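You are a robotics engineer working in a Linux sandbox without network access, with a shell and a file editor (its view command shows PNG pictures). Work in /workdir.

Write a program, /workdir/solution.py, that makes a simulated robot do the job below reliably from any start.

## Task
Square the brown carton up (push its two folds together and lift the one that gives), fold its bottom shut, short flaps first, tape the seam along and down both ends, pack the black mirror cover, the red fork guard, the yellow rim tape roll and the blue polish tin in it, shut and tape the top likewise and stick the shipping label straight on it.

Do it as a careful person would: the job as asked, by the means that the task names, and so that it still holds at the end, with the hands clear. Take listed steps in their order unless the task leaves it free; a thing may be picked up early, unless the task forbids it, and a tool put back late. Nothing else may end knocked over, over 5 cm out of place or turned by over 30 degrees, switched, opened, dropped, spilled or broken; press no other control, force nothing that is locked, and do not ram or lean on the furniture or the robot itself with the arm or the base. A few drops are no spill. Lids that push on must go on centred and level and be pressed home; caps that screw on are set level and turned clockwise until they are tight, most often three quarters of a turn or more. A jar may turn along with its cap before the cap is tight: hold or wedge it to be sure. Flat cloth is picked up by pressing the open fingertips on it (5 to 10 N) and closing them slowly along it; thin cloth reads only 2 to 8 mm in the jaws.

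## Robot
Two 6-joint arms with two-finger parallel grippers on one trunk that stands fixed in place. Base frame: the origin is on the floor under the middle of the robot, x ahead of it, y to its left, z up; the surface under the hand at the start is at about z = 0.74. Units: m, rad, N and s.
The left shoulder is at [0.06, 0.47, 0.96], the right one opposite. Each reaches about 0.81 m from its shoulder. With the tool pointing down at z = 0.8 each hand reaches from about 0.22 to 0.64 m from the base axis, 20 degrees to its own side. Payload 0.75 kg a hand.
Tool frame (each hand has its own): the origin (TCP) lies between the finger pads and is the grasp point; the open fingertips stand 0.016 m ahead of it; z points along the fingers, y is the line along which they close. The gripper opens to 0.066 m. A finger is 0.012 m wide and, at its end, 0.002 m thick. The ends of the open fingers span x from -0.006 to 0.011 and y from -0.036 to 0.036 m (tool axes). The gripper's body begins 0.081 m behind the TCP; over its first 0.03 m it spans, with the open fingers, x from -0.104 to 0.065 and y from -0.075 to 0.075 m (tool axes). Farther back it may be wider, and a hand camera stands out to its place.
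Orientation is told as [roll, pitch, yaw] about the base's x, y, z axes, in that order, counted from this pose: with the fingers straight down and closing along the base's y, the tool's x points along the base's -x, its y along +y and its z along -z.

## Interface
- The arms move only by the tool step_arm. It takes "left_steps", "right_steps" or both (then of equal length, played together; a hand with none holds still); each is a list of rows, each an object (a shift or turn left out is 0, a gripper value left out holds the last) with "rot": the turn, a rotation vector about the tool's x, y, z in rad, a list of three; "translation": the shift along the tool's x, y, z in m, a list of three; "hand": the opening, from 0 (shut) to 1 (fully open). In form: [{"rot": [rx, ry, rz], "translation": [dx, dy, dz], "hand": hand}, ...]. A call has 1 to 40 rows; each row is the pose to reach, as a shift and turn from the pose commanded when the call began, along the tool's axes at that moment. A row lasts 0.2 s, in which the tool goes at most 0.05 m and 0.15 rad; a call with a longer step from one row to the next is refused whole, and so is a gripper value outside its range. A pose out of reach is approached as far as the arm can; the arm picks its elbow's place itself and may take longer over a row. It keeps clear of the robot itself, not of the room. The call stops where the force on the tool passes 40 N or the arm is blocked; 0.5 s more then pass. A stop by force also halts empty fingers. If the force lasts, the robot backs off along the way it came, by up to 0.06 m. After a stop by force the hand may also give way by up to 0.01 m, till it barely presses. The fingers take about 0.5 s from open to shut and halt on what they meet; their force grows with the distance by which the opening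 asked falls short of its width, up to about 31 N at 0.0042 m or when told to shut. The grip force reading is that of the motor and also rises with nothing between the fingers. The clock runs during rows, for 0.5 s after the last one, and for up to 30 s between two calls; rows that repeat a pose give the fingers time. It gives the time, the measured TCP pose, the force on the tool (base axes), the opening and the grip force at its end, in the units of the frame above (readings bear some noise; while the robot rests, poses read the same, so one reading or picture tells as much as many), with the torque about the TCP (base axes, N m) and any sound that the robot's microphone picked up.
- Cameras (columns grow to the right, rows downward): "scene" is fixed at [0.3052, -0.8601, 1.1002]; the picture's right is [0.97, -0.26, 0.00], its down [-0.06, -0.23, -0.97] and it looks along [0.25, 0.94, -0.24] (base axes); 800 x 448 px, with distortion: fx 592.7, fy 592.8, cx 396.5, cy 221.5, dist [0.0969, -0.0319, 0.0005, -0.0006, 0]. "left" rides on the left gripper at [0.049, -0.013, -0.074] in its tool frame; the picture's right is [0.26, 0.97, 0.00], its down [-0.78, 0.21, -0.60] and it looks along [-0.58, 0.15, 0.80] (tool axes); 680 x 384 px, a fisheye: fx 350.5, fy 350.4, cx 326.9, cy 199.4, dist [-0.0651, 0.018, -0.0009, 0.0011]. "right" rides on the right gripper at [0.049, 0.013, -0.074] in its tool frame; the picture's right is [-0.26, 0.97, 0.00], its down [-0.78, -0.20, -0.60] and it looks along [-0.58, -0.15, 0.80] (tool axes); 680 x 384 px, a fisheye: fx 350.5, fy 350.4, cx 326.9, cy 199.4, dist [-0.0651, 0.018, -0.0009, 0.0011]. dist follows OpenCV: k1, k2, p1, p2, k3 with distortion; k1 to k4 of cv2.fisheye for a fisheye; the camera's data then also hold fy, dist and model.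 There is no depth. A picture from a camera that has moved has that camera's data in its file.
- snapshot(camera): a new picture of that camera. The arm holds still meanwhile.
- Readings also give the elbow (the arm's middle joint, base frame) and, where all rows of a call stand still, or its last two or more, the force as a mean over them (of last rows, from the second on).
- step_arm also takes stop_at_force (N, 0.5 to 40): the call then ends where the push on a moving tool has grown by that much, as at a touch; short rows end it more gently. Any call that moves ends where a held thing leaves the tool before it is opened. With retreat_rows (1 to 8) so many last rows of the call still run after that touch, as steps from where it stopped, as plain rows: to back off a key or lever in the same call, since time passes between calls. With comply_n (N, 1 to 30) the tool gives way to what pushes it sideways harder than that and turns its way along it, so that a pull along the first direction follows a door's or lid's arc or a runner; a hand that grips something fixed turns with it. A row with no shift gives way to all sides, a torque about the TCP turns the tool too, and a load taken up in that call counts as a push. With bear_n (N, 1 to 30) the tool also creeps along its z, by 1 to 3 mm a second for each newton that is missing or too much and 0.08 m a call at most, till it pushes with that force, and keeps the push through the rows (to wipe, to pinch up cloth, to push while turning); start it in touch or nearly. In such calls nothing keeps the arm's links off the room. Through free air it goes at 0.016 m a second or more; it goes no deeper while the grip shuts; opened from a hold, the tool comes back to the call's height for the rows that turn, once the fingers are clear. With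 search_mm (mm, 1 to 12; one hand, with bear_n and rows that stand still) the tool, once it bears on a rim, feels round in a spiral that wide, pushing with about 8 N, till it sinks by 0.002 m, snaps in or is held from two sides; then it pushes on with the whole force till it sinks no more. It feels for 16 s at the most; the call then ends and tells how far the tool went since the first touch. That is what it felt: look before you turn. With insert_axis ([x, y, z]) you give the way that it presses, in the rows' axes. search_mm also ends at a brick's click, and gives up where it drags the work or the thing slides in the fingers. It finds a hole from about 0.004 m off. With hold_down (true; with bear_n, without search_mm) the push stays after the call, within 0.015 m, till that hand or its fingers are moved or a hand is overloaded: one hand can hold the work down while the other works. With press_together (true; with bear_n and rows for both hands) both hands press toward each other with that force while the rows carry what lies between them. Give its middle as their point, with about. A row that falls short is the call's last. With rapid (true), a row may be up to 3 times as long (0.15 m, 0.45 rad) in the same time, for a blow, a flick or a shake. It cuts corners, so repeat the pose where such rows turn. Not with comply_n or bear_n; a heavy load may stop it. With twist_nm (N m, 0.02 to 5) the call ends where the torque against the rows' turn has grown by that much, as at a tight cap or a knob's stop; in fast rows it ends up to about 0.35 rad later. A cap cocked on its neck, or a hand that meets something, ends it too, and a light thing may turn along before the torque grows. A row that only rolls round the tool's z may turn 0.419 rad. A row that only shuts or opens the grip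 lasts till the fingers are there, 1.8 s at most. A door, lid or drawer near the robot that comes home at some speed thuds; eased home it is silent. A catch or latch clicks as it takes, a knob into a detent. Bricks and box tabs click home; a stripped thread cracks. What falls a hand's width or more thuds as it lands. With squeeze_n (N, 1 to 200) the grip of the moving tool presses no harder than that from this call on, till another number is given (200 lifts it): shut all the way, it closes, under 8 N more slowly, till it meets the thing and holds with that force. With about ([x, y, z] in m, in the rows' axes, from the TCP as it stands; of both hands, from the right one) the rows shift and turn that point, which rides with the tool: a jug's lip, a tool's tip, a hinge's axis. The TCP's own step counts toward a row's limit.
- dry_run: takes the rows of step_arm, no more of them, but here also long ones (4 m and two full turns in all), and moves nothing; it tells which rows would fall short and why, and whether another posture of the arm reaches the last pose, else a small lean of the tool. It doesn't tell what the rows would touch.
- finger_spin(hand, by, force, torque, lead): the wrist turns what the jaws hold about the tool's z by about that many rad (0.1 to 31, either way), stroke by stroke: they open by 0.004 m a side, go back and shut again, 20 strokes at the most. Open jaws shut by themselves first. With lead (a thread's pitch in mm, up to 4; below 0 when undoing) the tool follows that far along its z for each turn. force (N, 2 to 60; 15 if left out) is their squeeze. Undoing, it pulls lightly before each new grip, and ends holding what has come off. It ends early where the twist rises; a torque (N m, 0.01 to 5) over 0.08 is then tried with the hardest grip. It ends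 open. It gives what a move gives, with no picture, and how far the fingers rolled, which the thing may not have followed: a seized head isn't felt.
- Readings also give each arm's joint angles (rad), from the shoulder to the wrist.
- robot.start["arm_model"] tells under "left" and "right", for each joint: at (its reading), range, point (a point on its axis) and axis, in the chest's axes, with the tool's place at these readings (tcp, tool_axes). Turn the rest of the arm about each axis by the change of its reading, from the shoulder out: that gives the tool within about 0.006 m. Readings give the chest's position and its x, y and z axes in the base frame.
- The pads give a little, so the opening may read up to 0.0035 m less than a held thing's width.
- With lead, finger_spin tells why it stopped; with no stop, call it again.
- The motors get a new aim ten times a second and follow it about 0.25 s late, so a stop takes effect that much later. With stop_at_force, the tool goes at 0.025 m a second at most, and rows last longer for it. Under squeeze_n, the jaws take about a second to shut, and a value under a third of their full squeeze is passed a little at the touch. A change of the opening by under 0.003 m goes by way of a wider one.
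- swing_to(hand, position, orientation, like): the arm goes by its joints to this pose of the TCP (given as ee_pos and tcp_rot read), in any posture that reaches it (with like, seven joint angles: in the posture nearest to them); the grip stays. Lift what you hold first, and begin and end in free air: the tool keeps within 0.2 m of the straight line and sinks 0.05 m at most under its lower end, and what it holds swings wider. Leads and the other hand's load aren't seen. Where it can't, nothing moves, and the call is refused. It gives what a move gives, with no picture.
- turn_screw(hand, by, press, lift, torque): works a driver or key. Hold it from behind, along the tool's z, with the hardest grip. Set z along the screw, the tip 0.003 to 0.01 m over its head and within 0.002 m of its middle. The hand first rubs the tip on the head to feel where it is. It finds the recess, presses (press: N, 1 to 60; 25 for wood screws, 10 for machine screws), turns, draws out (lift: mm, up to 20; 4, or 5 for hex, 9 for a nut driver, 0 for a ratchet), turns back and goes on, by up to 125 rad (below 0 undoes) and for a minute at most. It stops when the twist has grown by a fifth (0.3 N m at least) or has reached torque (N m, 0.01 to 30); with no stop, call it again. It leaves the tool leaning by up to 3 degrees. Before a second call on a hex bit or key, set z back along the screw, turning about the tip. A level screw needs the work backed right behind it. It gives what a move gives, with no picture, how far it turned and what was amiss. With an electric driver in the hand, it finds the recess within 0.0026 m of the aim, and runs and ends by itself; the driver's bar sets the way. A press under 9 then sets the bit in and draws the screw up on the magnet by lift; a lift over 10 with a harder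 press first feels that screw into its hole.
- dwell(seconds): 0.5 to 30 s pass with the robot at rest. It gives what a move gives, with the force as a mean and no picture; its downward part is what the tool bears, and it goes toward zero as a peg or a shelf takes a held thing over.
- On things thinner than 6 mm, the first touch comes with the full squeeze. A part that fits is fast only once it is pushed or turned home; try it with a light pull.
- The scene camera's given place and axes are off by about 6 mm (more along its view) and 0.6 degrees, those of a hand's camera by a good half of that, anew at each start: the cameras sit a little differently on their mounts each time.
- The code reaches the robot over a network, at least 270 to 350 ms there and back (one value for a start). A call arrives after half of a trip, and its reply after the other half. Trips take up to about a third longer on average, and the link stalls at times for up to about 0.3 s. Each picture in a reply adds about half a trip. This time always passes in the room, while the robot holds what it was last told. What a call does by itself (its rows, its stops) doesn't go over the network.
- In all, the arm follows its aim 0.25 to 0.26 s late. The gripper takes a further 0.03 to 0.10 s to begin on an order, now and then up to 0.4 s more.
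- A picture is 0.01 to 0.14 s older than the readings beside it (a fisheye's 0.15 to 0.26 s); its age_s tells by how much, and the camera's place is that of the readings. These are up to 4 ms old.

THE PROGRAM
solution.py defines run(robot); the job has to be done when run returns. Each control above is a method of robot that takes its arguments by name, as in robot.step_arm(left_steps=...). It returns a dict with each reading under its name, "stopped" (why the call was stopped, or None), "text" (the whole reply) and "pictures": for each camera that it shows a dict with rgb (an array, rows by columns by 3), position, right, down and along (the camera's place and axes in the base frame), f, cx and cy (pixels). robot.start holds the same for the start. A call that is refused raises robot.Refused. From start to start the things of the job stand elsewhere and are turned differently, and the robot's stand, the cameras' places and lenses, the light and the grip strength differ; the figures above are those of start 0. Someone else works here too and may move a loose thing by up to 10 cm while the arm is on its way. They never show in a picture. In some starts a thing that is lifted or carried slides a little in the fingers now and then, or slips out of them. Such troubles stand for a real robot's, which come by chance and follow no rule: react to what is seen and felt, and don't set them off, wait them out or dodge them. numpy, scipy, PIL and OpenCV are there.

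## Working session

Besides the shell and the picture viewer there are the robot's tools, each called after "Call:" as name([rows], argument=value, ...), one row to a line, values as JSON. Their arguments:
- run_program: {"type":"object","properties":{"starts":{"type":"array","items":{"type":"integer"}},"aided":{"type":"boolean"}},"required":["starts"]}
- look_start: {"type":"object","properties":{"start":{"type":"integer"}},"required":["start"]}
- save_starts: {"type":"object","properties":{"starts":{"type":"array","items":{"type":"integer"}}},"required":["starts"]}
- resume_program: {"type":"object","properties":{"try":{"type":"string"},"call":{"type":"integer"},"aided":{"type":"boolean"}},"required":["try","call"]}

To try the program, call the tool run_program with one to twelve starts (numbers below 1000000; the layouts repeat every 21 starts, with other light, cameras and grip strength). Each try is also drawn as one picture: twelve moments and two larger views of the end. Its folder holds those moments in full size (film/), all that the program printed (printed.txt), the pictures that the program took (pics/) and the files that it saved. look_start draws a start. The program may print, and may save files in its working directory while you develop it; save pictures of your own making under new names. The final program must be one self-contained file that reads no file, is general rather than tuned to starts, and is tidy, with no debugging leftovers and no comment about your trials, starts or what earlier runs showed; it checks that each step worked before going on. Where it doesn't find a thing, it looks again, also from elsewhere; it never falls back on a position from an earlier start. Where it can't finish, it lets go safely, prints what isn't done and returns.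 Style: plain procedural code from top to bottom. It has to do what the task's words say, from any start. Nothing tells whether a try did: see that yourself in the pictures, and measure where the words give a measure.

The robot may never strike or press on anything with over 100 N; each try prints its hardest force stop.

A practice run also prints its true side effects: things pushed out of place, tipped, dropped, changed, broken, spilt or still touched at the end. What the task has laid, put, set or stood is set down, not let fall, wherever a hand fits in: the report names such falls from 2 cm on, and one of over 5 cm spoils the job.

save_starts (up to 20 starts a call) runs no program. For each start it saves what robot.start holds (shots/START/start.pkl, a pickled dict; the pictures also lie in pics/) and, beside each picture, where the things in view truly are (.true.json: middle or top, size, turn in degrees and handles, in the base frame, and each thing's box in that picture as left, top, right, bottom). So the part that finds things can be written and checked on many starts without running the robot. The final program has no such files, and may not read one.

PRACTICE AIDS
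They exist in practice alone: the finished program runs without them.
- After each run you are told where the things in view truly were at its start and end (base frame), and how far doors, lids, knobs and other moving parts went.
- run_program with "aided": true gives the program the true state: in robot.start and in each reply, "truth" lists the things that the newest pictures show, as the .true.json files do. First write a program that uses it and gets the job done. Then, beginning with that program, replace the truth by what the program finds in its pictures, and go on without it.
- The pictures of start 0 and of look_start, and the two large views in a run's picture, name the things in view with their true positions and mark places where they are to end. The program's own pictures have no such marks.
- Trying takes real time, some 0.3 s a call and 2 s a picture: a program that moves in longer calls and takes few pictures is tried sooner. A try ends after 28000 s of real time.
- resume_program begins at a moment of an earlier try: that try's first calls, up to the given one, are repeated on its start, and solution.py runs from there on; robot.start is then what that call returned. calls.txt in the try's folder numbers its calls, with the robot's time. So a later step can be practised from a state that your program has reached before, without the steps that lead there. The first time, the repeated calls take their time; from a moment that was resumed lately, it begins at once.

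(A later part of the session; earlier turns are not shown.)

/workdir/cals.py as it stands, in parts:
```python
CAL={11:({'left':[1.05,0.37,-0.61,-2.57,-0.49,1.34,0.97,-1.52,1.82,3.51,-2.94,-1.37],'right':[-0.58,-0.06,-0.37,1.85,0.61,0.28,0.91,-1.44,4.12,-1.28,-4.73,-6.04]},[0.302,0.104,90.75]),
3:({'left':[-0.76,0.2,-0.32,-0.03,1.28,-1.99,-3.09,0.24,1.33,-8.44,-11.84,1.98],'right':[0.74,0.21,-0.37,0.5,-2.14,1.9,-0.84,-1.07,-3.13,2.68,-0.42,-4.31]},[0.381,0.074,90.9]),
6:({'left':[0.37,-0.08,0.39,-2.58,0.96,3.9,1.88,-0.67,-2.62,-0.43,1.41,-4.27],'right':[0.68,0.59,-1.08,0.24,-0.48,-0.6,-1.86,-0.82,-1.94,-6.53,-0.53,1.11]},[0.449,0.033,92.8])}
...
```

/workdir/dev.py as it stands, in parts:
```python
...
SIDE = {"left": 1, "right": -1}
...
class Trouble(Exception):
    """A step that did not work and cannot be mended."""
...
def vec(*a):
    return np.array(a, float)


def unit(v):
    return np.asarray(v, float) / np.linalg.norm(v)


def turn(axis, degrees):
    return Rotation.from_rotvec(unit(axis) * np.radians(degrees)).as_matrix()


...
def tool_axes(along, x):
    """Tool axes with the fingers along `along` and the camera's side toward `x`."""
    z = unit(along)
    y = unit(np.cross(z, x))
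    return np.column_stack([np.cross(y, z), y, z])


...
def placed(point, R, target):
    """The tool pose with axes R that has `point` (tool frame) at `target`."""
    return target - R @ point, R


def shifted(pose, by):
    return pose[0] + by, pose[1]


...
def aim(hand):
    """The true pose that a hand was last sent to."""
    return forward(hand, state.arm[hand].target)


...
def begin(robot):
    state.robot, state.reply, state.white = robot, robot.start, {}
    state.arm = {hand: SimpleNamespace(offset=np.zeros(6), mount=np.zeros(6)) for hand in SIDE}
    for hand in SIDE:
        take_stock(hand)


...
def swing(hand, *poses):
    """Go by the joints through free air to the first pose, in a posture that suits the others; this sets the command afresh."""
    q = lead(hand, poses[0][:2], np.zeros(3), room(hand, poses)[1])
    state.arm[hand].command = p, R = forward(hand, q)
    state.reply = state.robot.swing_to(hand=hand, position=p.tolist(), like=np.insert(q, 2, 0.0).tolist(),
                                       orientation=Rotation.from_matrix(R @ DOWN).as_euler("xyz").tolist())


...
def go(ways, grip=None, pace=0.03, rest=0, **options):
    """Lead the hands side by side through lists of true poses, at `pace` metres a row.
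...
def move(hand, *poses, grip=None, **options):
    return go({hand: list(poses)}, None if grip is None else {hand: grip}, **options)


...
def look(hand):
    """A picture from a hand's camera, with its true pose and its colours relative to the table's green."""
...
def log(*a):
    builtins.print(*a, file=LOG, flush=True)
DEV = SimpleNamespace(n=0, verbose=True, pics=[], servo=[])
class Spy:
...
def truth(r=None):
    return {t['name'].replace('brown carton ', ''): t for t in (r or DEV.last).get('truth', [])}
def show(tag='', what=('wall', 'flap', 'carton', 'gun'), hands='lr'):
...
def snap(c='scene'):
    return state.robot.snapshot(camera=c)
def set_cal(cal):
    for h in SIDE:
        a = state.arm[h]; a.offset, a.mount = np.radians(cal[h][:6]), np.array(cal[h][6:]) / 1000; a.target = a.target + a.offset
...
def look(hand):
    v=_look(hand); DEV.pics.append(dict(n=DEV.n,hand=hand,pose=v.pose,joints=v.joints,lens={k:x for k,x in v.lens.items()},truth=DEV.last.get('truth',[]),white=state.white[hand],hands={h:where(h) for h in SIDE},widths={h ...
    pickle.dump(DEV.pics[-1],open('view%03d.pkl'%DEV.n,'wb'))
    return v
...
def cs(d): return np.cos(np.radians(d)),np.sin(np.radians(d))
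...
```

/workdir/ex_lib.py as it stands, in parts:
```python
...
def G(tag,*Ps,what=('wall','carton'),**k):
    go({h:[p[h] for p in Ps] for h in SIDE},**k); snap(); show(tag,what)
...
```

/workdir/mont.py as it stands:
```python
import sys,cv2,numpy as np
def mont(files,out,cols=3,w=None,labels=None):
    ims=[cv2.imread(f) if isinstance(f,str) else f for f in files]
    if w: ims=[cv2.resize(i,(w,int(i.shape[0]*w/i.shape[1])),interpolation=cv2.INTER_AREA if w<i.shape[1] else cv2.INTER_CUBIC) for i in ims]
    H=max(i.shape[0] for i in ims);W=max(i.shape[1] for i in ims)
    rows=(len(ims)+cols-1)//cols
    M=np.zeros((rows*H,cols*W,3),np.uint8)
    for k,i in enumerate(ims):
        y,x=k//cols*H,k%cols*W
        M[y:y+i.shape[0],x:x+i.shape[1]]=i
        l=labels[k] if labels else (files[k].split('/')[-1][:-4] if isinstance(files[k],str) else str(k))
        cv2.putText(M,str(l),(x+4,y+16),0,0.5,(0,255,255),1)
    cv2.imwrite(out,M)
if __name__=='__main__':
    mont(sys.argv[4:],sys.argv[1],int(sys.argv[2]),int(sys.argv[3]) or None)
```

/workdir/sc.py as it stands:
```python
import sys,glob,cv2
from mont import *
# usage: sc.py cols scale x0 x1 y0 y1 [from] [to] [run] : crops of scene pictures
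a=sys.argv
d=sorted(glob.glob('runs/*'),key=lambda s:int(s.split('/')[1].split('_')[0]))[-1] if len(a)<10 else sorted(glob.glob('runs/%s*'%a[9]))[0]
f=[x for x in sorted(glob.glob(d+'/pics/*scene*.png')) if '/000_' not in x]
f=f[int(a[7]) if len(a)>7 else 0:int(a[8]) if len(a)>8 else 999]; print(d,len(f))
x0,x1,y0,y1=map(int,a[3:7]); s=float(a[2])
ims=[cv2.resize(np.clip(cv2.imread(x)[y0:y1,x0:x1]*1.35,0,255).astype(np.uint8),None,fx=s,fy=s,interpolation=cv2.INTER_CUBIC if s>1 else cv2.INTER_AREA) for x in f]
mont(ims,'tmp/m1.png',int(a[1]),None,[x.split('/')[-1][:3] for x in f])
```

```bash
cd /workdir
cat >> ex_lib.py <<'E'
def box():
    T=truth(); P={k:np.array(T[k]['centre']) for k in ('left wall','right wall','back wall','brown carton') if k in T}
    if 'left wall' in P and 'right wall' in P: c=(P['left wall']+P['right wall'])/2; u=unit(P['left wall']-P['right wall'])
    else: raise Trouble('no truth')
    return c,u
def flap_pose(H,out,beta,r,e,F=0):
    f=-out*cs(beta)[1]+Z*cs(beta)[0]; m=out*cs(beta)[0]+Z*cs(beta)[1]
    R=tool_axes(-out*cs(e)[0]-Z*cs(e)[1],out*cs(e)[1]-Z*cs(e)[0])
    return (*placed(vec(np.interp(beta-e,[-5,5],[-0.001,0.0094]),0,0.016),R,H+r*f+0.0035*m),-m*F)
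E
cat > exp.py <<'E'
def run(robot):
    begin(Spy(robot)); DEV.last=robot.start; set_cal(CAL[3][0])
    c,u=box(); log(c,u)
    go({h:[shifted(aim(h),s*0.03*Y),shifted(aim(h),s*0.06*Y+0.15*Z)] for h,s in SIDE.items()})
    def P(b,r=0.045,e=55,F=1,up=0*Z): return {h:flap_pose(c+s*u*0.105+0.047*Z+up,s*u,b,r,e,F) for h,s in SIDE.items()}
    for h in SIDE: swing(h,P(-30,0.06,up=0.05*Z,F=0)[h],P(0)[h],P(130)[h])
    W=('bottom flap','wall','carton')
    G('near',P(-15,0.055,F=0),grip={'left':0,'right':0},what=W)
    G('30',P(0,0.055),P(15,0.055),P(30,0.05),pace=0.01,what=W)
    G('90',P(45),P(60),P(75),P(90),pace=0.01,what=W)
    G('back',*[P(b,F=0) for b in (75,60,45,30)],pace=0.01,what=W)
    for top in (110,125,140):
        G(str(top),*[P(b) for b in np.linspace(60,top,5)],pace=0.01,what=W,rest=1)
        G('back',*[P(b,F=0) for b in np.linspace(top-15,55,5)],pace=0.01,what=W,rest=1)
    go({h:[shifted(aim(h),s*0.06*u+0.08*Z)] for h,s in SIDE.items()}); snap(); show('up',W); look('left'); look('right'); show('',W)
E
./mk
```

```text
(no output)
```

Call:
resume_program(try="021_start3", call=51, aided=true)

```text
start 3: the program ran to its end; ended at 110 s after 27 calls; force stops 0; side effects: none; picture: runs/022_start3/film.png
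truly, at the start (base frame, m): brown carton middle [0.38, 0.145, 0.742], turned -90.0 degrees; black mirror cover middle [0.309, 0.455, 0.755], turned -99.0 degrees; brown carton inside top [0.335, 0.145, 0.818], turned -90.0 degrees; red fork guard middle [0.476, 0.427, 0.753], turned 81.0 degrees; yellow rim tape roll middle [0.571, 0.298, 0.75], turned 113.0 degrees; blue polish tin middle [0.444, 0.308, 0.754], turned 96.0 degrees; shipping label middle [0.535, -0.185, 0.815], turned -90.0 degrees; brown carton back bottom flap middle [0.291, -0.005, 0.751], turned to 0.0 degrees (shut 90.0, open 0.0); brown carton right bottom flap middle [0.295, -0.035, 0.744], turned to -0.0 degrees (shut 90.0, open 0.0); brown carton back wall middle [0.38, -0.005, 0.751], turned to 178.0 degrees (shut 90.0, open 0.0); brown carton right wall middle [0.38, -0.035, 0.744], turned to 2.0 degrees (shut 90.0, open 0.0); brown carton front bottom flap middle [0.291, 0.145, 0.742], turned to 0.0 degrees (shut 90.0, open 0.0); brown carton left bottom flap middle [0.295, 0.175, 0.748], turned to 0.0 degrees (shut 90.0, open 0.0); brown carton back top flap middle [0.469, -0.005, 0.751], turned to 0.0 degrees (shut 90.0, open 0.0); brown carton right top flap middle [0.465, -0.035, 0.744], turned to -0.0 degrees (shut 90.0, open 0.0); brown carton left wall middle [0.38, 0.175, 0.748], turned to 2.0 degrees (shut 90.0, open 0.0)
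truly, at the end (base frame, m): brown carton middle [0.292, 0.069, 0.866], turned -128.0 degrees; black mirror cover middle [0.309, 0.455, 0.755], turned -99.0 degrees; brown carton inside top [0.353, 0.022, 0.911], turned -128.0 degrees; yellow rim tape roll middle [0.571, 0.298, 0.75], turned 113.0 degrees; shipping label middle [0.535, -0.185, 0.815], turned -90.0 degrees; brown carton right bottom flap middle [0.308, -0.037, 0.927], turned to 69.3 degrees (shut 90.0, open 0.0); brown carton left bottom flap middle [0.393, 0.076, 0.925], turned to 72.6 degrees (shut 90.0, open 0.0); brown carton left wall middle [0.417, 0.103, 0.866], turned to 87.4 degrees (shut 90.0, open 0.0); brown carton back bottom flap middle [0.41, -0.031, 0.955], turned to -1.0 degrees (shut 90.0, open 0.0); brown carton right wall middle [0.285, -0.065, 0.866], turned to 87.4 degrees (shut 90.0, open 0.0); brown carton front bottom flap middle [0.292, 0.07, 0.955], turned to -0.8 degrees (shut 90.0, open 0.0); brown carton back wall middle [0.409, -0.03, 0.866], turned to 92.6 degrees (shut 90.0, open 0.0); brown carton left top flap middle [0.417, 0.103, 0.782], turned to 0.0 degrees (shut 90.0, open 0.0); brown carton right top flap middle [0.285, -0.065, 0.782], turned to 0.0 degrees (shut 90.0, open 0.0); brown carton back top flap middle [0.409, -0.03, 0.778], turned to 1.0 degrees (shut 90.0, open 0.0); brown carton front top flap middle [0.293, 0.069, 0.778], turned to 0.3 degrees (shut 90.0, open 0.0)
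truly, parts that move: brown carton back bottom flap turns from 90 (shut) to 0 (open) degrees: 0 at the start, -1 to 0 on the way, -1 at the end; brown carton right bottom flap turns from 90 (shut) to 0 (open) degrees: -0 at the start, -0 to 128.8 on the way, 69.3 at the end; brown carton back wall turns from 90 (shut) to 0 (open) degrees: 178 at the start, 45 to 178 on the way, 92.6 at the end; brown carton right wall turns from 90 (shut) to 0 (open) degrees: 2 at the start, 2 to 135 on the way, 87.4 at the end; brown carton front bottom flap turns from 90 (shut) to 0 (open) degrees: 0 at the start, -0.8 to 0 on the way, -0.8 at the end; brown carton left bottom flap turns from 90 (shut) to 0 (open) degrees: 0 at the start, 0 to 132.7 on the way, 72.6 at the end; brown carton back top flap turns from 90 (shut) to 0 (open) degrees: 0 at the start, 0 to 1 on the way, 1 at the end; brown carton right top flap turns from 90 (shut) to 0 (open) degrees: -0 at the start, -0 to -0 on the way, 0 at the end
```

```bash
cd /workdir; ./lg; python3 sc.py 5 0.95 180 580 20 400
```

```text
/workdir/runs/022_start3
[0.354 0.026 0.866] [0.616 0.788 0.   ]
#5 near L e[ 0  0 -3] F[ 3 -1  1] w0 R e[-1  1  2] F[0 0 2] w0 | carton [0.289, 0.067, 0.866] y-128 t90, RW 95
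#7 30 L e[10 10  0] F[6 0 6] w0 R e[-1  1  4] F[-5 -7  3] w0 | carton [0.291, 0.07, 0.866] y-128 t90, LBF 16, RBF 28, RW 89
#9 90 L e[14 11  3] F[4 4 7] w0 R e[-1  1  3] F[-2  0  5] w0 | carton [0.291, 0.068, 0.866] y-128 t90, LBF 81, RBF 84, RW 90
#11 back L e[ 0  0 -5] F[-1  0 -3] w0 R e[1 1 0] F[ 3  4 -1] w0 | carton [0.29, 0.068, 0.866] y-128 t90, LBF 41, RBF 43, RW 86
#13 110 L e[1 0 3] F[-1 -1  6] w0 R e[0 3 7] F[ 0  0 10] w0 | BBF -1, carton [0.291, 0.068, 0.866] y-128 t90, LBF 104, RBF 97, RW 87
#15 back L e[ 0  0 -4] F[-1  0 -2] w0 R e[1 1 1] F[4 5 1] w0 | BBF -1, carton [0.292, 0.068, 0.866] y-128 t90, LBF 56, RBF 56, RW 87
#17 125 L e[-2 -2  2] F[-1 -1  5] w0 R e[1 3 5] F[1 2 6] w0 | BBF -1, carton [0.291, 0.069, 0.866] y-128 t90, LBF 120, RBF 113, RW 87
#19 back L e[-1  0 -6] F[ 0  0 -3] w0 R e[ 1 -1 -2] F[ 3  4 -1] w0 | BBF -1, carton [0.292, 0.069, 0.866] y-128 t90, LBF 64, RBF 60, RW 87
#21 140 L e[-4 -4  1] F[-1 -2  3] w0 R e[2 2 4] F[4 4 3] w0 | BBF -1, carton [0.292, 0.069, 0.866] y-128 t90, LBF 132, RBF 128, RW 87
#23 back L e[-1  0 -6] F[-1 -1 -3] w0 R e[ 1  1 -1] F[4 6 0] w0 | BBF -1, carton [0.292, 0.069, 0.866] y-128 t90, LBF 72, RBF 69, RW 87
#25 up L e[ 1  2 -1] F[-6  4 -1] w0 R e[1 1 0] F[3 4 0] w0 | BBF -1, carton [0.292, 0.069, 0.866] y-128 t90, LBF 72, RBF 69, RW 87
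#27  L e[ 1  2 -1] F[-6  4 -1] w0 R e[1 1 0] F[3 4 0] w0 | BBF -1, carton [0.292, 0.069, 0.866] y-128 t90, LBF 72, RBF 69, RW 87
runs/022_start3 12
```

View /workdir/tmp/m1.png

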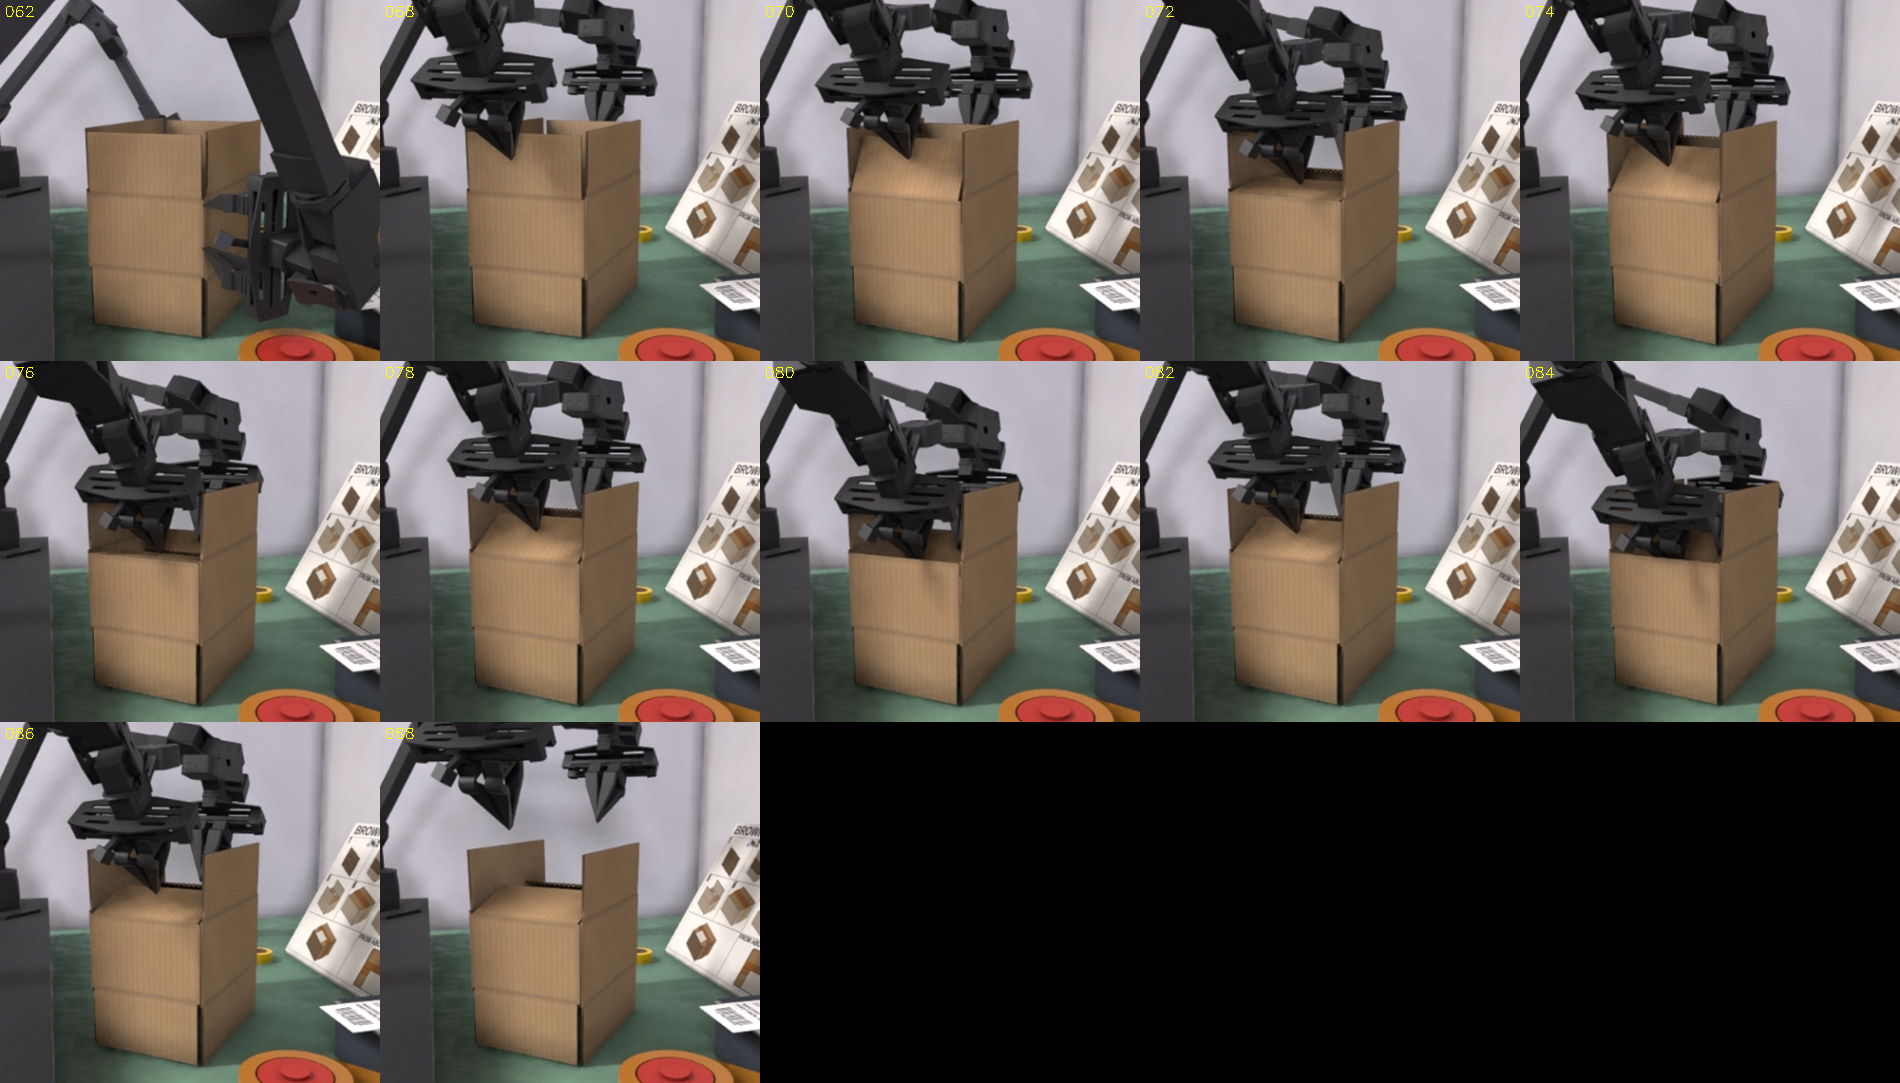

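```bash
cd /workdir
cat > exp.py <<'E'
def run(robot):
    begin(Spy(robot)); DEV.last=robot.start; set_cal(CAL[3][0])
    c=vec(0.351,0.019,0.866); u=turn(Z,51.5)@X; n=np.cross(Z,u)
    def P(b,r=0.055,e=55,F=1,up=0*Z): return {h:flap_pose(c+s*n*0.075+0.051*Z+up,s*n,b,r,e,F) for h,s in SIDE.items()}
    for h in SIDE: move(h,shifted(aim(h),0.04*Z+SIDE[h]*0.05*Y))
    for h in SIDE: swing(h,P(-30,0.06,up=0.05*Z,F=0)[h],P(0)[h],P(90)[h])
    W=('bottom flap','wall','carton')
    G('near',P(-15,0.06,F=0),grip={'left':0.8,'right':0.8},what=W)
    G('15',P(0),P(15),pace=0.01,what=W)
    for b in (30,45,60,75,90):
        G(str(b),P(b,0.055-b*0.0001,55-b/9,F=2),pace=0.01,what=W,rest=1)
    G('press',P(90,0.046,45,F=5),pace=0.01,what=W,rest=1); look('left'); look('right')
    robot.dwell(seconds=25)
    G('back',*[P(b,0.05,50,F=0) for b in (75,60,45,30)],pace=0.01,what=W)
    go({h:[shifted(aim(h),s*0.03*n+0.08*Z)] for h,s in SIDE.items()}); snap(); show('up',W); look('left'); look('right'); show('',W)
E
./mk
```

```text
(no output)
```

Call:
resume_program(try="022_start3", call=76, aided=true)

```text
start 3: the program ran to its end; ended at 171 s after 29 calls; force stops 0; side effects: none; picture: runs/023_start3/film.png
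truly, at the start (base frame, m): brown carton middle [0.38, 0.145, 0.742], turned -90.0 degrees; black mirror cover middle [0.309, 0.455, 0.755], turned -99.0 degrees; brown carton inside top [0.335, 0.145, 0.818], turned -90.0 degrees; red fork guard middle [0.476, 0.427, 0.753], turned 81.0 degrees; yellow rim tape roll middle [0.571, 0.298, 0.75], turned 113.0 degrees; blue polish tin middle [0.444, 0.308, 0.754], turned 96.0 degrees; shipping label middle [0.535, -0.185, 0.815], turned -90.0 degrees; brown carton back bottom flap middle [0.291, -0.005, 0.751], turned to 0.0 degrees (shut 90.0, open 0.0); brown carton right bottom flap middle [0.295, -0.035, 0.744], turned to -0.0 degrees (shut 90.0, open 0.0); brown carton back wall middle [0.38, -0.005, 0.751], turned to 178.0 degrees (shut 90.0, open 0.0); brown carton right wall middle [0.38, -0.035, 0.744], turned to 2.0 degrees (shut 90.0, open 0.0); brown carton front bottom flap middle [0.291, 0.145, 0.742], turned to 0.0 degrees (shut 90.0, open 0.0); brown carton left bottom flap middle [0.295, 0.175, 0.748], turned to 0.0 degrees (shut 90.0, open 0.0); brown carton back top flap middle [0.469, -0.005, 0.751], turned to 0.0 degrees (shut 90.0, open 0.0); brown carton right top flap middle [0.465, -0.035, 0.744], turned to -0.0 degrees (shut 90.0, open 0.0); brown carton left wall middle [0.38, 0.175, 0.748], turned to 2.0 degrees (shut 90.0, open 0.0)
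truly, at the end (base frame, m): brown carton middle [0.322, 0.031, 0.866], turned -131.0 degrees; black mirror cover middle [0.309, 0.455, 0.755], turned -99.0 degrees; red fork guard middle [0.476, 0.427, 0.753], turned 81.0 degrees; yellow rim tape roll middle [0.571, 0.298, 0.75], turned 113.0 degrees; shipping label middle [0.535, -0.185, 0.815], turned -90.0 degrees; brown carton front bottom flap middle [0.323, 0.031, 0.955], turned to 1.5 degrees (shut 90.0, open 0.0); brown carton back bottom flap middle [0.436, -0.071, 0.955], turned to 1.4 degrees (shut 90.0, open 0.0); brown carton right bottom flap middle [0.333, -0.074, 0.927], turned to 68.7 degrees (shut 90.0, open 0.0); brown carton left bottom flap middle [0.425, 0.034, 0.925], turned to 71.8 degrees (shut 90.0, open 0.0); brown carton back wall middle [0.436, -0.071, 0.866], turned to 91.2 degrees (shut 90.0, open 0.0); brown carton right wall middle [0.309, -0.101, 0.866], turned to 88.8 degrees (shut 90.0, open 0.0); brown carton front top flap middle [0.321, 0.032, 0.778], turned to -1.2 degrees (shut 90.0, open 0.0); brown carton back top flap middle [0.434, -0.069, 0.778], turned to 5.0 degrees (shut 90.0, open 0.0); brown carton right top flap middle [0.31, -0.1, 0.781], turned to 1.3 degrees (shut 90.0, open 0.0); label feeder middle [0.561, -0.185, 0.777], turned -90.0 degrees; brown carton left top flap middle [0.449, 0.061, 0.781], turned to -0.2 degrees (shut 90.0, open 0.0)
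truly, parts that move: brown carton back bottom flap turns from 90 (shut) to 0 (open) degrees: 0 at the start, -1.1 to 7 on the way, 1.4 at the end; brown carton right bottom flap turns from 90 (shut) to 0 (open) degrees: -0 at the start, -0 to 127.2 on the way, 68.7 at the end; brown carton back wall turns from 90 (shut) to 0 (open) degrees: 178 at the start, 84.5 to 178 on the way, 91.2 at the end; brown carton right wall turns from 90 (shut) to 0 (open) degrees: 2 at the start, 2 to 95.5 on the way, 88.8 at the end; brown carton front bottom flap turns from 90 (shut) to 0 (open) degrees: 0 at the start, -0.7 to 8.2 on the way, 1.5 at the end; brown carton left bottom flap turns from 90 (shut) to 0 (open) degrees: 0 at the start, 0 to 133.7 on the way, 71.8 at the end; brown carton back top flap turns from 90 (shut) to 0 (open) degrees: 0 at the start, 0 to 13 on the way, 5 at the end; brown carton right top flap turns from 90 (shut) to 0 (open) degrees: -0 at the start, -0 to 1.4 on the way, 1.3 at the end
```

```bash
cd /workdir; ./lg; python3 sc.py 5 0.95 180 580 20 400
```

```text
/workdir/runs/023_start3
#6 near L e[0 0 1] F[ 0 -1  2] w53 R e[ 0  1 -1] F[3 0 0] w53 | BBF -1, carton [0.29, 0.067, 0.866] y-128 t90, LBF 72, RBF 68, RW 87
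#8 15 L e[-6 -2 -1] F[-7  8  0] w53 R e[ 10  -9 -11] F[12  2  1] w53 | BBF 6, carton [0.294, 0.065, 0.869] y-130 t91, FBF 8, LBF 72, RBF 68, RW 89
#10 30 L e[-9  0  0] F[-10  10   7] w53 R e[ 26 -25 -13] F[  8 -10  -1] w53 | BBF 6, carton [0.302, 0.058, 0.866] y-130 t90, FBF 8, LBF 72, RBF 68, RW 89
#12 45 L e[-9 -1  7] F[-13  16  14] w53 R e[ 44 -37 -11] F[23 -4  2] w53 | BBF 7, carton [0.309, 0.052, 0.866] y-130 t91, leaflet [0.744, 0.13, 0.873] y-90 t0, FBF 8, LBF 72, RBF 69, RW 89
   !! #13 ['stopped in row 3 (right hand): the arm was blocked (hand on something outside); the commanded pose is now the measured one']
#14 60 L e[0 0 0] F[ 0 -1  2] w53 R e[0 0 0] F[10  4  1] w53 | BBF 3, carton [0.318, 0.04, 0.866] y-130 t90, FBF 7, LBF 72, RBF 68, RW 89
   !! #15 ['stopped in row 11 (right hand): the arm was blocked (hand on something outside); the commanded pose is now the measured one']
#16 75 L e[0 0 0] F[-1  1  1] w53 R e[0 0 0] F[10  4  1] w53 | BBF 3, carton [0.321, 0.036, 0.866] y-131 t90, FBF 6, LBF 72, RBF 68, RW 89
   !! #17 ['stopped in row 11 (right hand): the arm was blocked (hand on something outside); the commanded pose is now the measured one']
#18 90 L e[0 0 0] F[-1  0  0] w53 R e[0 0 0] F[9 4 2] w53 | BBF 3, carton [0.325, 0.032, 0.866] y-131 t90, FBF 5, LBF 72, RBF 68, RW 89
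   !! #19 ['stopped in row 11 (right hand): the arm was blocked (hand on something outside); the commanded pose is now the measured one']
#20 press L e[0 0 0] F[-1  0  0] w53 R e[0 0 0] F[10  4  1] w53 | BBF 3, carton [0.326, 0.031, 0.867] y-131 t90, FBF 5, LBF 72, RBF 68, RW 89
   !! #23 ['stopped in row 12 (right hand): the arm was blocked (hand on something outside); the commanded pose is now the measured one']
#24 back L e[0 0 0] F[ 0 -2  1] w53 R e[0 0 0] F[11  4  1] w53 | BBF 3, carton [0.323, 0.029, 0.866] y-131 t90, FBF 4, LBF 71, RBF 68, RW 89
#26 up L e[0 1 9] F[ 0  0 -3] w53 R e[-3  2 19] F[ 1  0 -2] w53 | BBF 1, carton [0.322, 0.031, 0.866] y-131 t90, FBF 1, LBF 71, RBF 68, RW 88
#28  L e[0 1 9] F[ 0  0 -3] w53 R e[-3  2 19] F[ 1  0 -2] w53 | BBF 1, carton [0.322, 0.031, 0.866] y-131 t90, FBF 1, LBF 71, RBF 68, RW 88
runs/023_start3 11
```

View /workdir/tmp/m1.png

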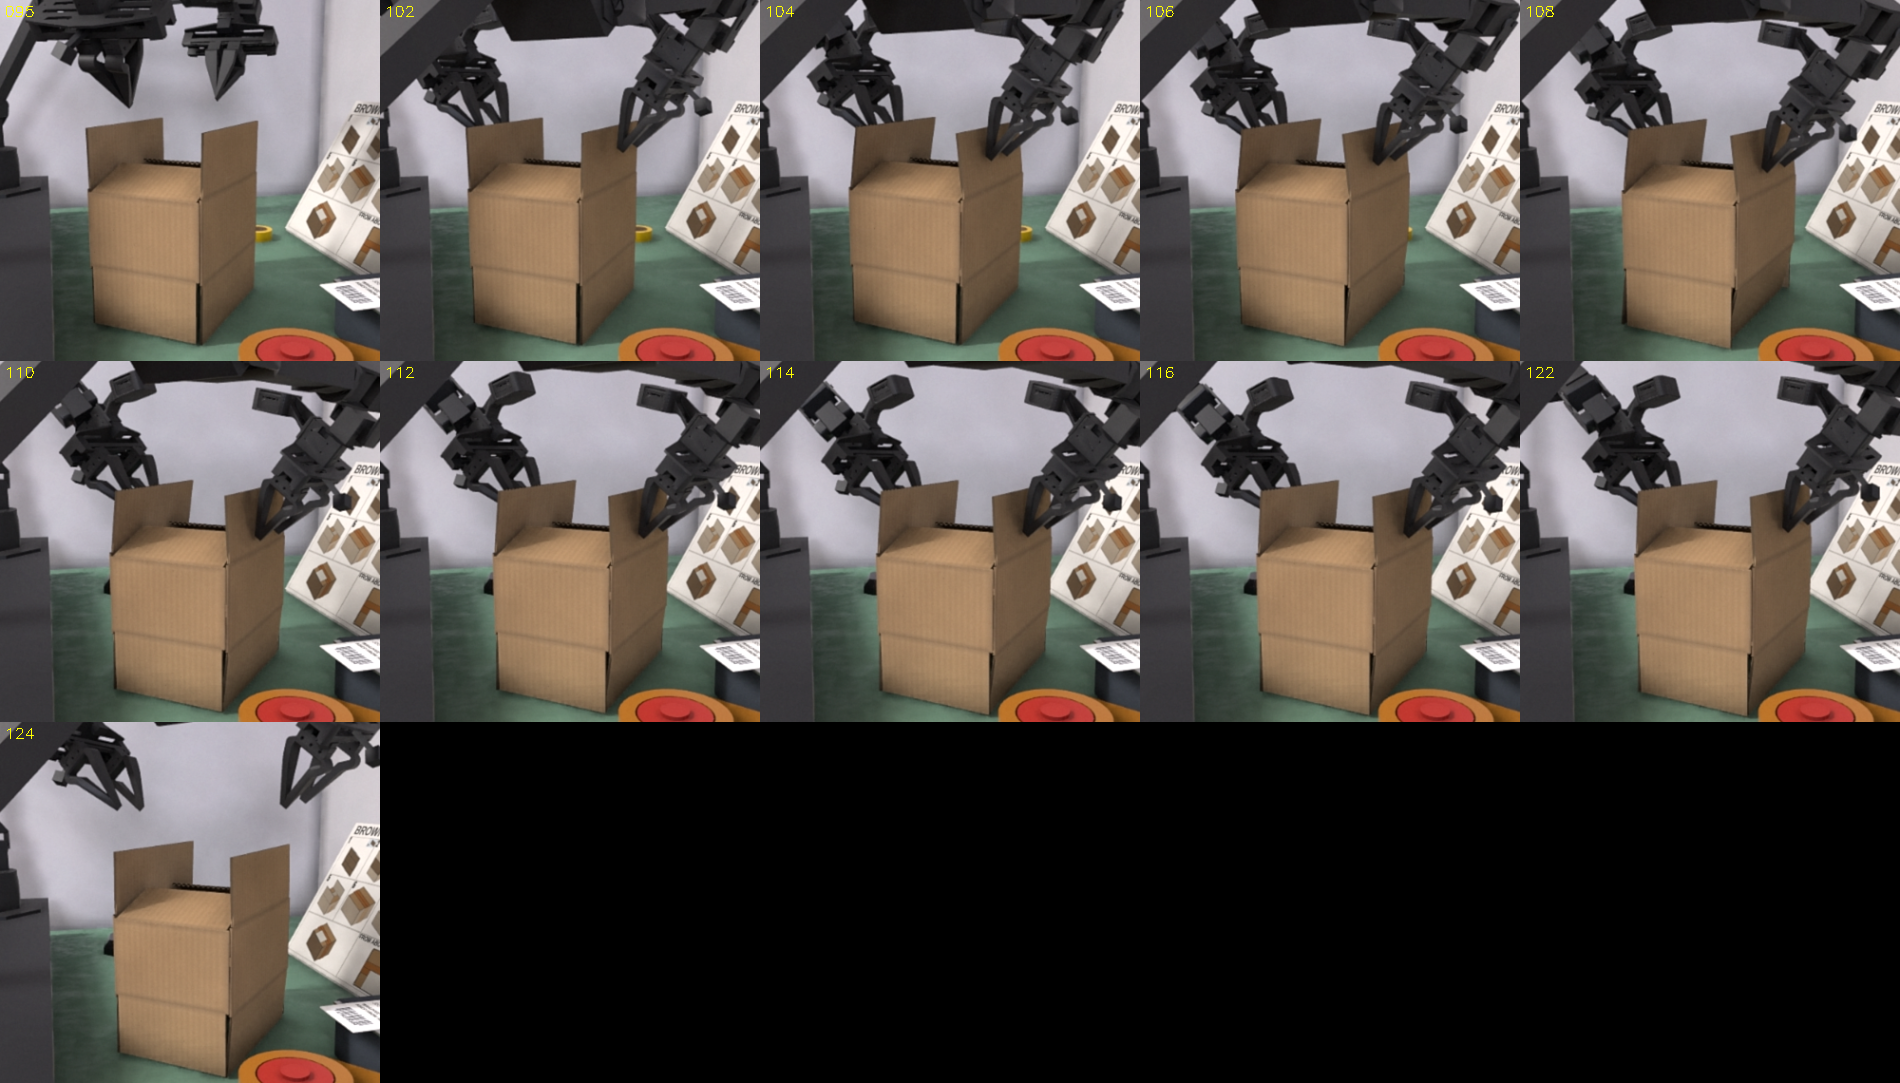

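```bash
cd /workdir
cat > exp.py <<'E'
def run(robot):
    begin(Spy(robot)); DEV.last=robot.start; set_cal(CAL[3][0])
    c,u=box(); log(c,u); n=np.cross(Z,u)
    W=('bottom flap','wall','carton')
    go({h:[shifted(aim(h),s*0.03*Y),shifted(aim(h),s*0.06*Y+0.17*Z)] for h,s in SIDE.items()})
    def O(b,r=0.055,up=0*Z):
        out={}
        for h,s in SIDE.items():
            o=s*n; f=-o*cs(b)[1]+Z*cs(b)[0]; e=75
            R=tool_axes(-o*cs(e)[0]-Z*cs(e)[1],-o)
            gap=0.02*np.tan(np.radians(max(0,35+b)))
            out[h]=placed(vec(-0.001,0,0.016),R,c+o*0.075+0.051*Z+r*f-gap*(o*cs(b)[0]+Z*cs(b)[1])+up)
        return out
    for h in SIDE: swing(h,O(5,up=0.07*Z)[h],O(-60)[h])
    G('in',O(5),grip={'left':0,'right':0},what=W)
    G('-30',O(-10),O(-20),O(-30),pace=0.01,what=W)
    G('-60',O(-45),O(-60),pace=0.01,what=W)
    G('back',O(-45),O(-30),O(-10),pace=0.01,what=W)
    G('-60',O(-30),O(-45),O(-60),pace=0.01,what=W); robot.dwell(seconds=28)
    G('back after hold',O(-45),O(-30),O(-10),O(0,up=0.06*Z),pace=0.01,what=W)
    def P(b,r=0.045,e=55,F=1,up=0*Z): return {h:flap_pose(c+s*u*0.105+0.047*Z+up,s*u,b,r,e,F) for h,s in SIDE.items()}
    for h in SIDE: move(h,shifted(aim(h),0.03*Z+SIDE[h]*0.05*Y))
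    for h in SIDE: swing(h,P(-30,0.06,up=0.05*Z,F=0)[h],P(0)[h],P(130)[h])
    G('near',P(-15,0.055,F=0),what=W)
    G('90',P(0,0.055),P(15,0.055),P(30,0.05),P(45),P(60),P(75),P(90),pace=0.01,what=W)
    G('130',P(105,0.04,60),P(120,0.04,65),P(130,0.04,70),pace=0.01,what=W,rest=1)
    G('145',P(145,0.04,78),pace=0.008,what=W,rest=1)
    G('160',P(160,0.04,85,2),pace=0.008,what=W,rest=1)
    G('back',P(145,0.04,78,0),P(120,0.04,65,0),P(90,F=0),P(60,F=0),pace=0.01,what=W,rest=1)
E
./mk
```

```text
(no output)
```

Call:
resume_program(try="021_start3", call=51, aided=true)

```text
start 3: the program ran to its end; ended at 146 s after 32 calls; force stops 0; side effects: none; picture: runs/024_start3/film.png
truly, at the start (base frame, m): brown carton middle [0.38, 0.145, 0.742], turned -90.0 degrees; black mirror cover middle [0.309, 0.455, 0.755], turned -99.0 degrees; brown carton inside top [0.335, 0.145, 0.818], turned -90.0 degrees; red fork guard middle [0.476, 0.427, 0.753], turned 81.0 degrees; yellow rim tape roll middle [0.571, 0.298, 0.75], turned 113.0 degrees; blue polish tin middle [0.444, 0.308, 0.754], turned 96.0 degrees; shipping label middle [0.535, -0.185, 0.815], turned -90.0 degrees; brown carton back bottom flap middle [0.291, -0.005, 0.751], turned to 0.0 degrees (shut 90.0, open 0.0); brown carton right bottom flap middle [0.295, -0.035, 0.744], turned to -0.0 degrees (shut 90.0, open 0.0); brown carton back wall middle [0.38, -0.005, 0.751], turned to 178.0 degrees (shut 90.0, open 0.0); brown carton right wall middle [0.38, -0.035, 0.744], turned to 2.0 degrees (shut 90.0, open 0.0); brown carton front bottom flap middle [0.291, 0.145, 0.742], turned to 0.0 degrees (shut 90.0, open 0.0); brown carton left bottom flap middle [0.295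, 0.175, 0.748], turned to 0.0 degrees (shut 90.0, open 0.0); brown carton back top flap middle [0.469, -0.005, 0.751], turned to 0.0 degrees (shut 90.0, open 0.0); brown carton right top flap middle [0.465, -0.035, 0.744], turned to -0.0 degrees (shut 90.0, open 0.0); brown carton left wall middle [0.38, 0.175, 0.748], turned to 2.0 degrees (shut 90.0, open 0.0)
truly, at the end (base frame, m): brown carton middle [0.313, 0.066, 0.866], turned -131.0 degrees; brown carton inside top [0.371, 0.016, 0.911], turned -131.0 degrees; shipping label middle [0.535, -0.185, 0.815], turned -90.0 degrees; brown carton left bottom flap middle [0.413, 0.067, 0.91], turned to 95.5 degrees (shut 90.0, open 0.0); brown carton right bottom flap middle [0.325, -0.04, 0.909], turned to 95.8 degrees (shut 90.0, open 0.0); brown carton right wall middle [0.3, -0.068, 0.866], turned to 87.4 degrees (shut 90.0, open 0.0); brown carton left wall middle [0.439, 0.094, 0.866], turned to 87.4 degrees (shut 90.0, open 0.0); brown carton front bottom flap middle [0.296, 0.08, 0.948], turned to -36.1 degrees (shut 90.0, open 0.0); brown carton back bottom flap middle [0.434, -0.046, 0.954], turned to -17.6 degrees (shut 90.0, open 0.0); brown carton back wall middle [0.425, -0.039, 0.866], turned to 92.6 degrees (shut 90.0, open 0.0); brown carton left top flap middle [0.439, 0.095, 0.782], turned to 0.0 degrees (shut 90.0, open 0.0); brown carton right top flap middle [0.299, -0.068, 0.782], turned to 0.0 degrees (shut 90.0, open 0.0); brown carton front top flap middle [0.313, 0.065, 0.778], turned to 1.3 degrees (shut 90.0, open 0.0); brown carton back top flap middle [0.425, -0.039, 0.778], turned to 0.5 degrees (shut 90.0, open 0.0); red tape gun middle [0.364, -0.271, 0.769], turned 10.0 degrees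; label feeder middle [0.561, -0.185, 0.777], turned -90.0 degrees
truly, parts that move: brown carton back bottom flap turns from 90 (shut) to 0 (open) degrees: 0 at the start, -36.1 to 0 on the way, -17.6 at the end; brown carton right bottom flap turns from 90 (shut) to 0 (open) degrees: -0 at the start, -0 to 159.2 on the way, 95.8 at the end; brown carton back wall turns from 90 (shut) to 0 (open) degrees: 178 at the start, 84.5 to 178 on the way, 92.6 at the end; brown carton right wall turns from 90 (shut) to 0 (open) degrees: 2 at the start, 2 to 95.5 on the way, 87.4 at the end; brown carton front bottom flap turns from 90 (shut) to 0 (open) degrees: 0 at the start, -63.4 to 0 on the way, -36.1 at the end; brown carton left bottom flap turns from 90 (shut) to 0 (open) degrees: 0 at the start, 0 to 158.3 on the way, 95.5 at the end; brown carton back top flap turns from 90 (shut) to 0 (open) degrees: 0 at the start, -0.6 to 8.8 on the way, 0.5 at the end; brown carton right top flap turns from 90 (shut) to 0 (open) degrees: -0 at the start, -0 to -0 on the way, 0 at the end
```

```bash
cd /workdir; ./lg; python3 sc.py 5 0.95 180 580 20 400 1
```

```text
/workdir/runs/024_start3
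[0.354 0.026 0.866] [0.616 0.788 0.   ]
#5 in L e[-1  0  1] F[1 0 1] w0 R e[-1  1 -1] F[-3 -3  0] w0 | BBF -1, carton [0.297, 0.073, 0.866] y-127 t90, RW 90
#7 -30 L e[ 6 -1  2] F[  5 -10   2] w0 R e[-17  15   5] F[-4  4  3] w0 | BBF -19, carton [0.293, 0.079, 0.866] y-128 t90, FBF -25, RW 87
#9 -60 L e[ 5 -1  7] F[ 5 -5  4] w0 R e[-20  18   4] F[-6  2  4] w0 | BBF -35, carton [0.307, 0.069, 0.866] y-127 t90, FBF -61, RW 86
#11 back L e[ 0  0 -1] F[-3  5 -2] w0 R e[ 0  0 -6] F[ 0  0 -3] w0 | BBF -16, carton [0.311, 0.066, 0.866] y-129 t90, FBF -29, RW 87
#13 -60 L e[ 4 -1  5] F[ 4 -6  3] w0 R e[-6 10 15] F[-4  3  5] w0 | BBF -35, carton [0.306, 0.071, 0.866] y-128 t90, FBF -60, RW 86
#15 back after hold L e[-1  0  0] F[-3  4 -3] w0 R e[ 2  0 -6] F[ 4  3 -1] w0 | BBF -17, carton [0.313, 0.064, 0.866] y-128 t90, FBF -36, RW 86
#21 near L e[ 0 -1 -1] F[0 0 2] w0 R e[-1  0  1] F[0 2 2] w0 | BBF -17, carton [0.313, 0.064, 0.866] y-128 t90, leaflet [0.744, 0.13, 0.873] y-90 t0, FBF -36, RW 86
#23 90 L e[14 12  3] F[4 4 8] w0 R e[-1  1  5] F[-3 -2  7] w0 | BBF -17, carton [0.309, 0.058, 0.866] y-127 t90, FBF -36, LBF 81, RBF 82, RW 86
#25 130 L e[-3 -4  2] F[-5  2  3] w0 R e[1 3 5] F[-2 -3  3] w0 | BBF -17, carton [0.306, 0.057, 0.866] y-127 t90, FBF -36, LBF 121, RBF 117, RW 87
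#27 145 L e[20 18  3] F[-1 14  4] w0 R e[ 3 -2  5] F[-10 -17   2] w0 | BBF -17, carton [0.316, 0.072, 0.866] y-129 t90, FBF -36, LBF 156, RBF 154, RW 87
#29 160 L e[29 23 12] F[ 2 28  6] w0 R e[22  8 16] F[-10 -28 -10] w0 | BBF -17, carton [0.327, 0.078, 0.87] y-128 t90, FBF -36, LBF 158, RBF 159, RW 90
#31 back L e[ 0  0 -6] F[ 0 -1 -2] w0 R e[ 1  0 -1] F[ 1  2 -2] w0 | BBF -17, carton [0.313, 0.066, 0.866] y-131 t90, FBF -36, LBF 95, RBF 95, RW 87
runs/024_start3 12
```

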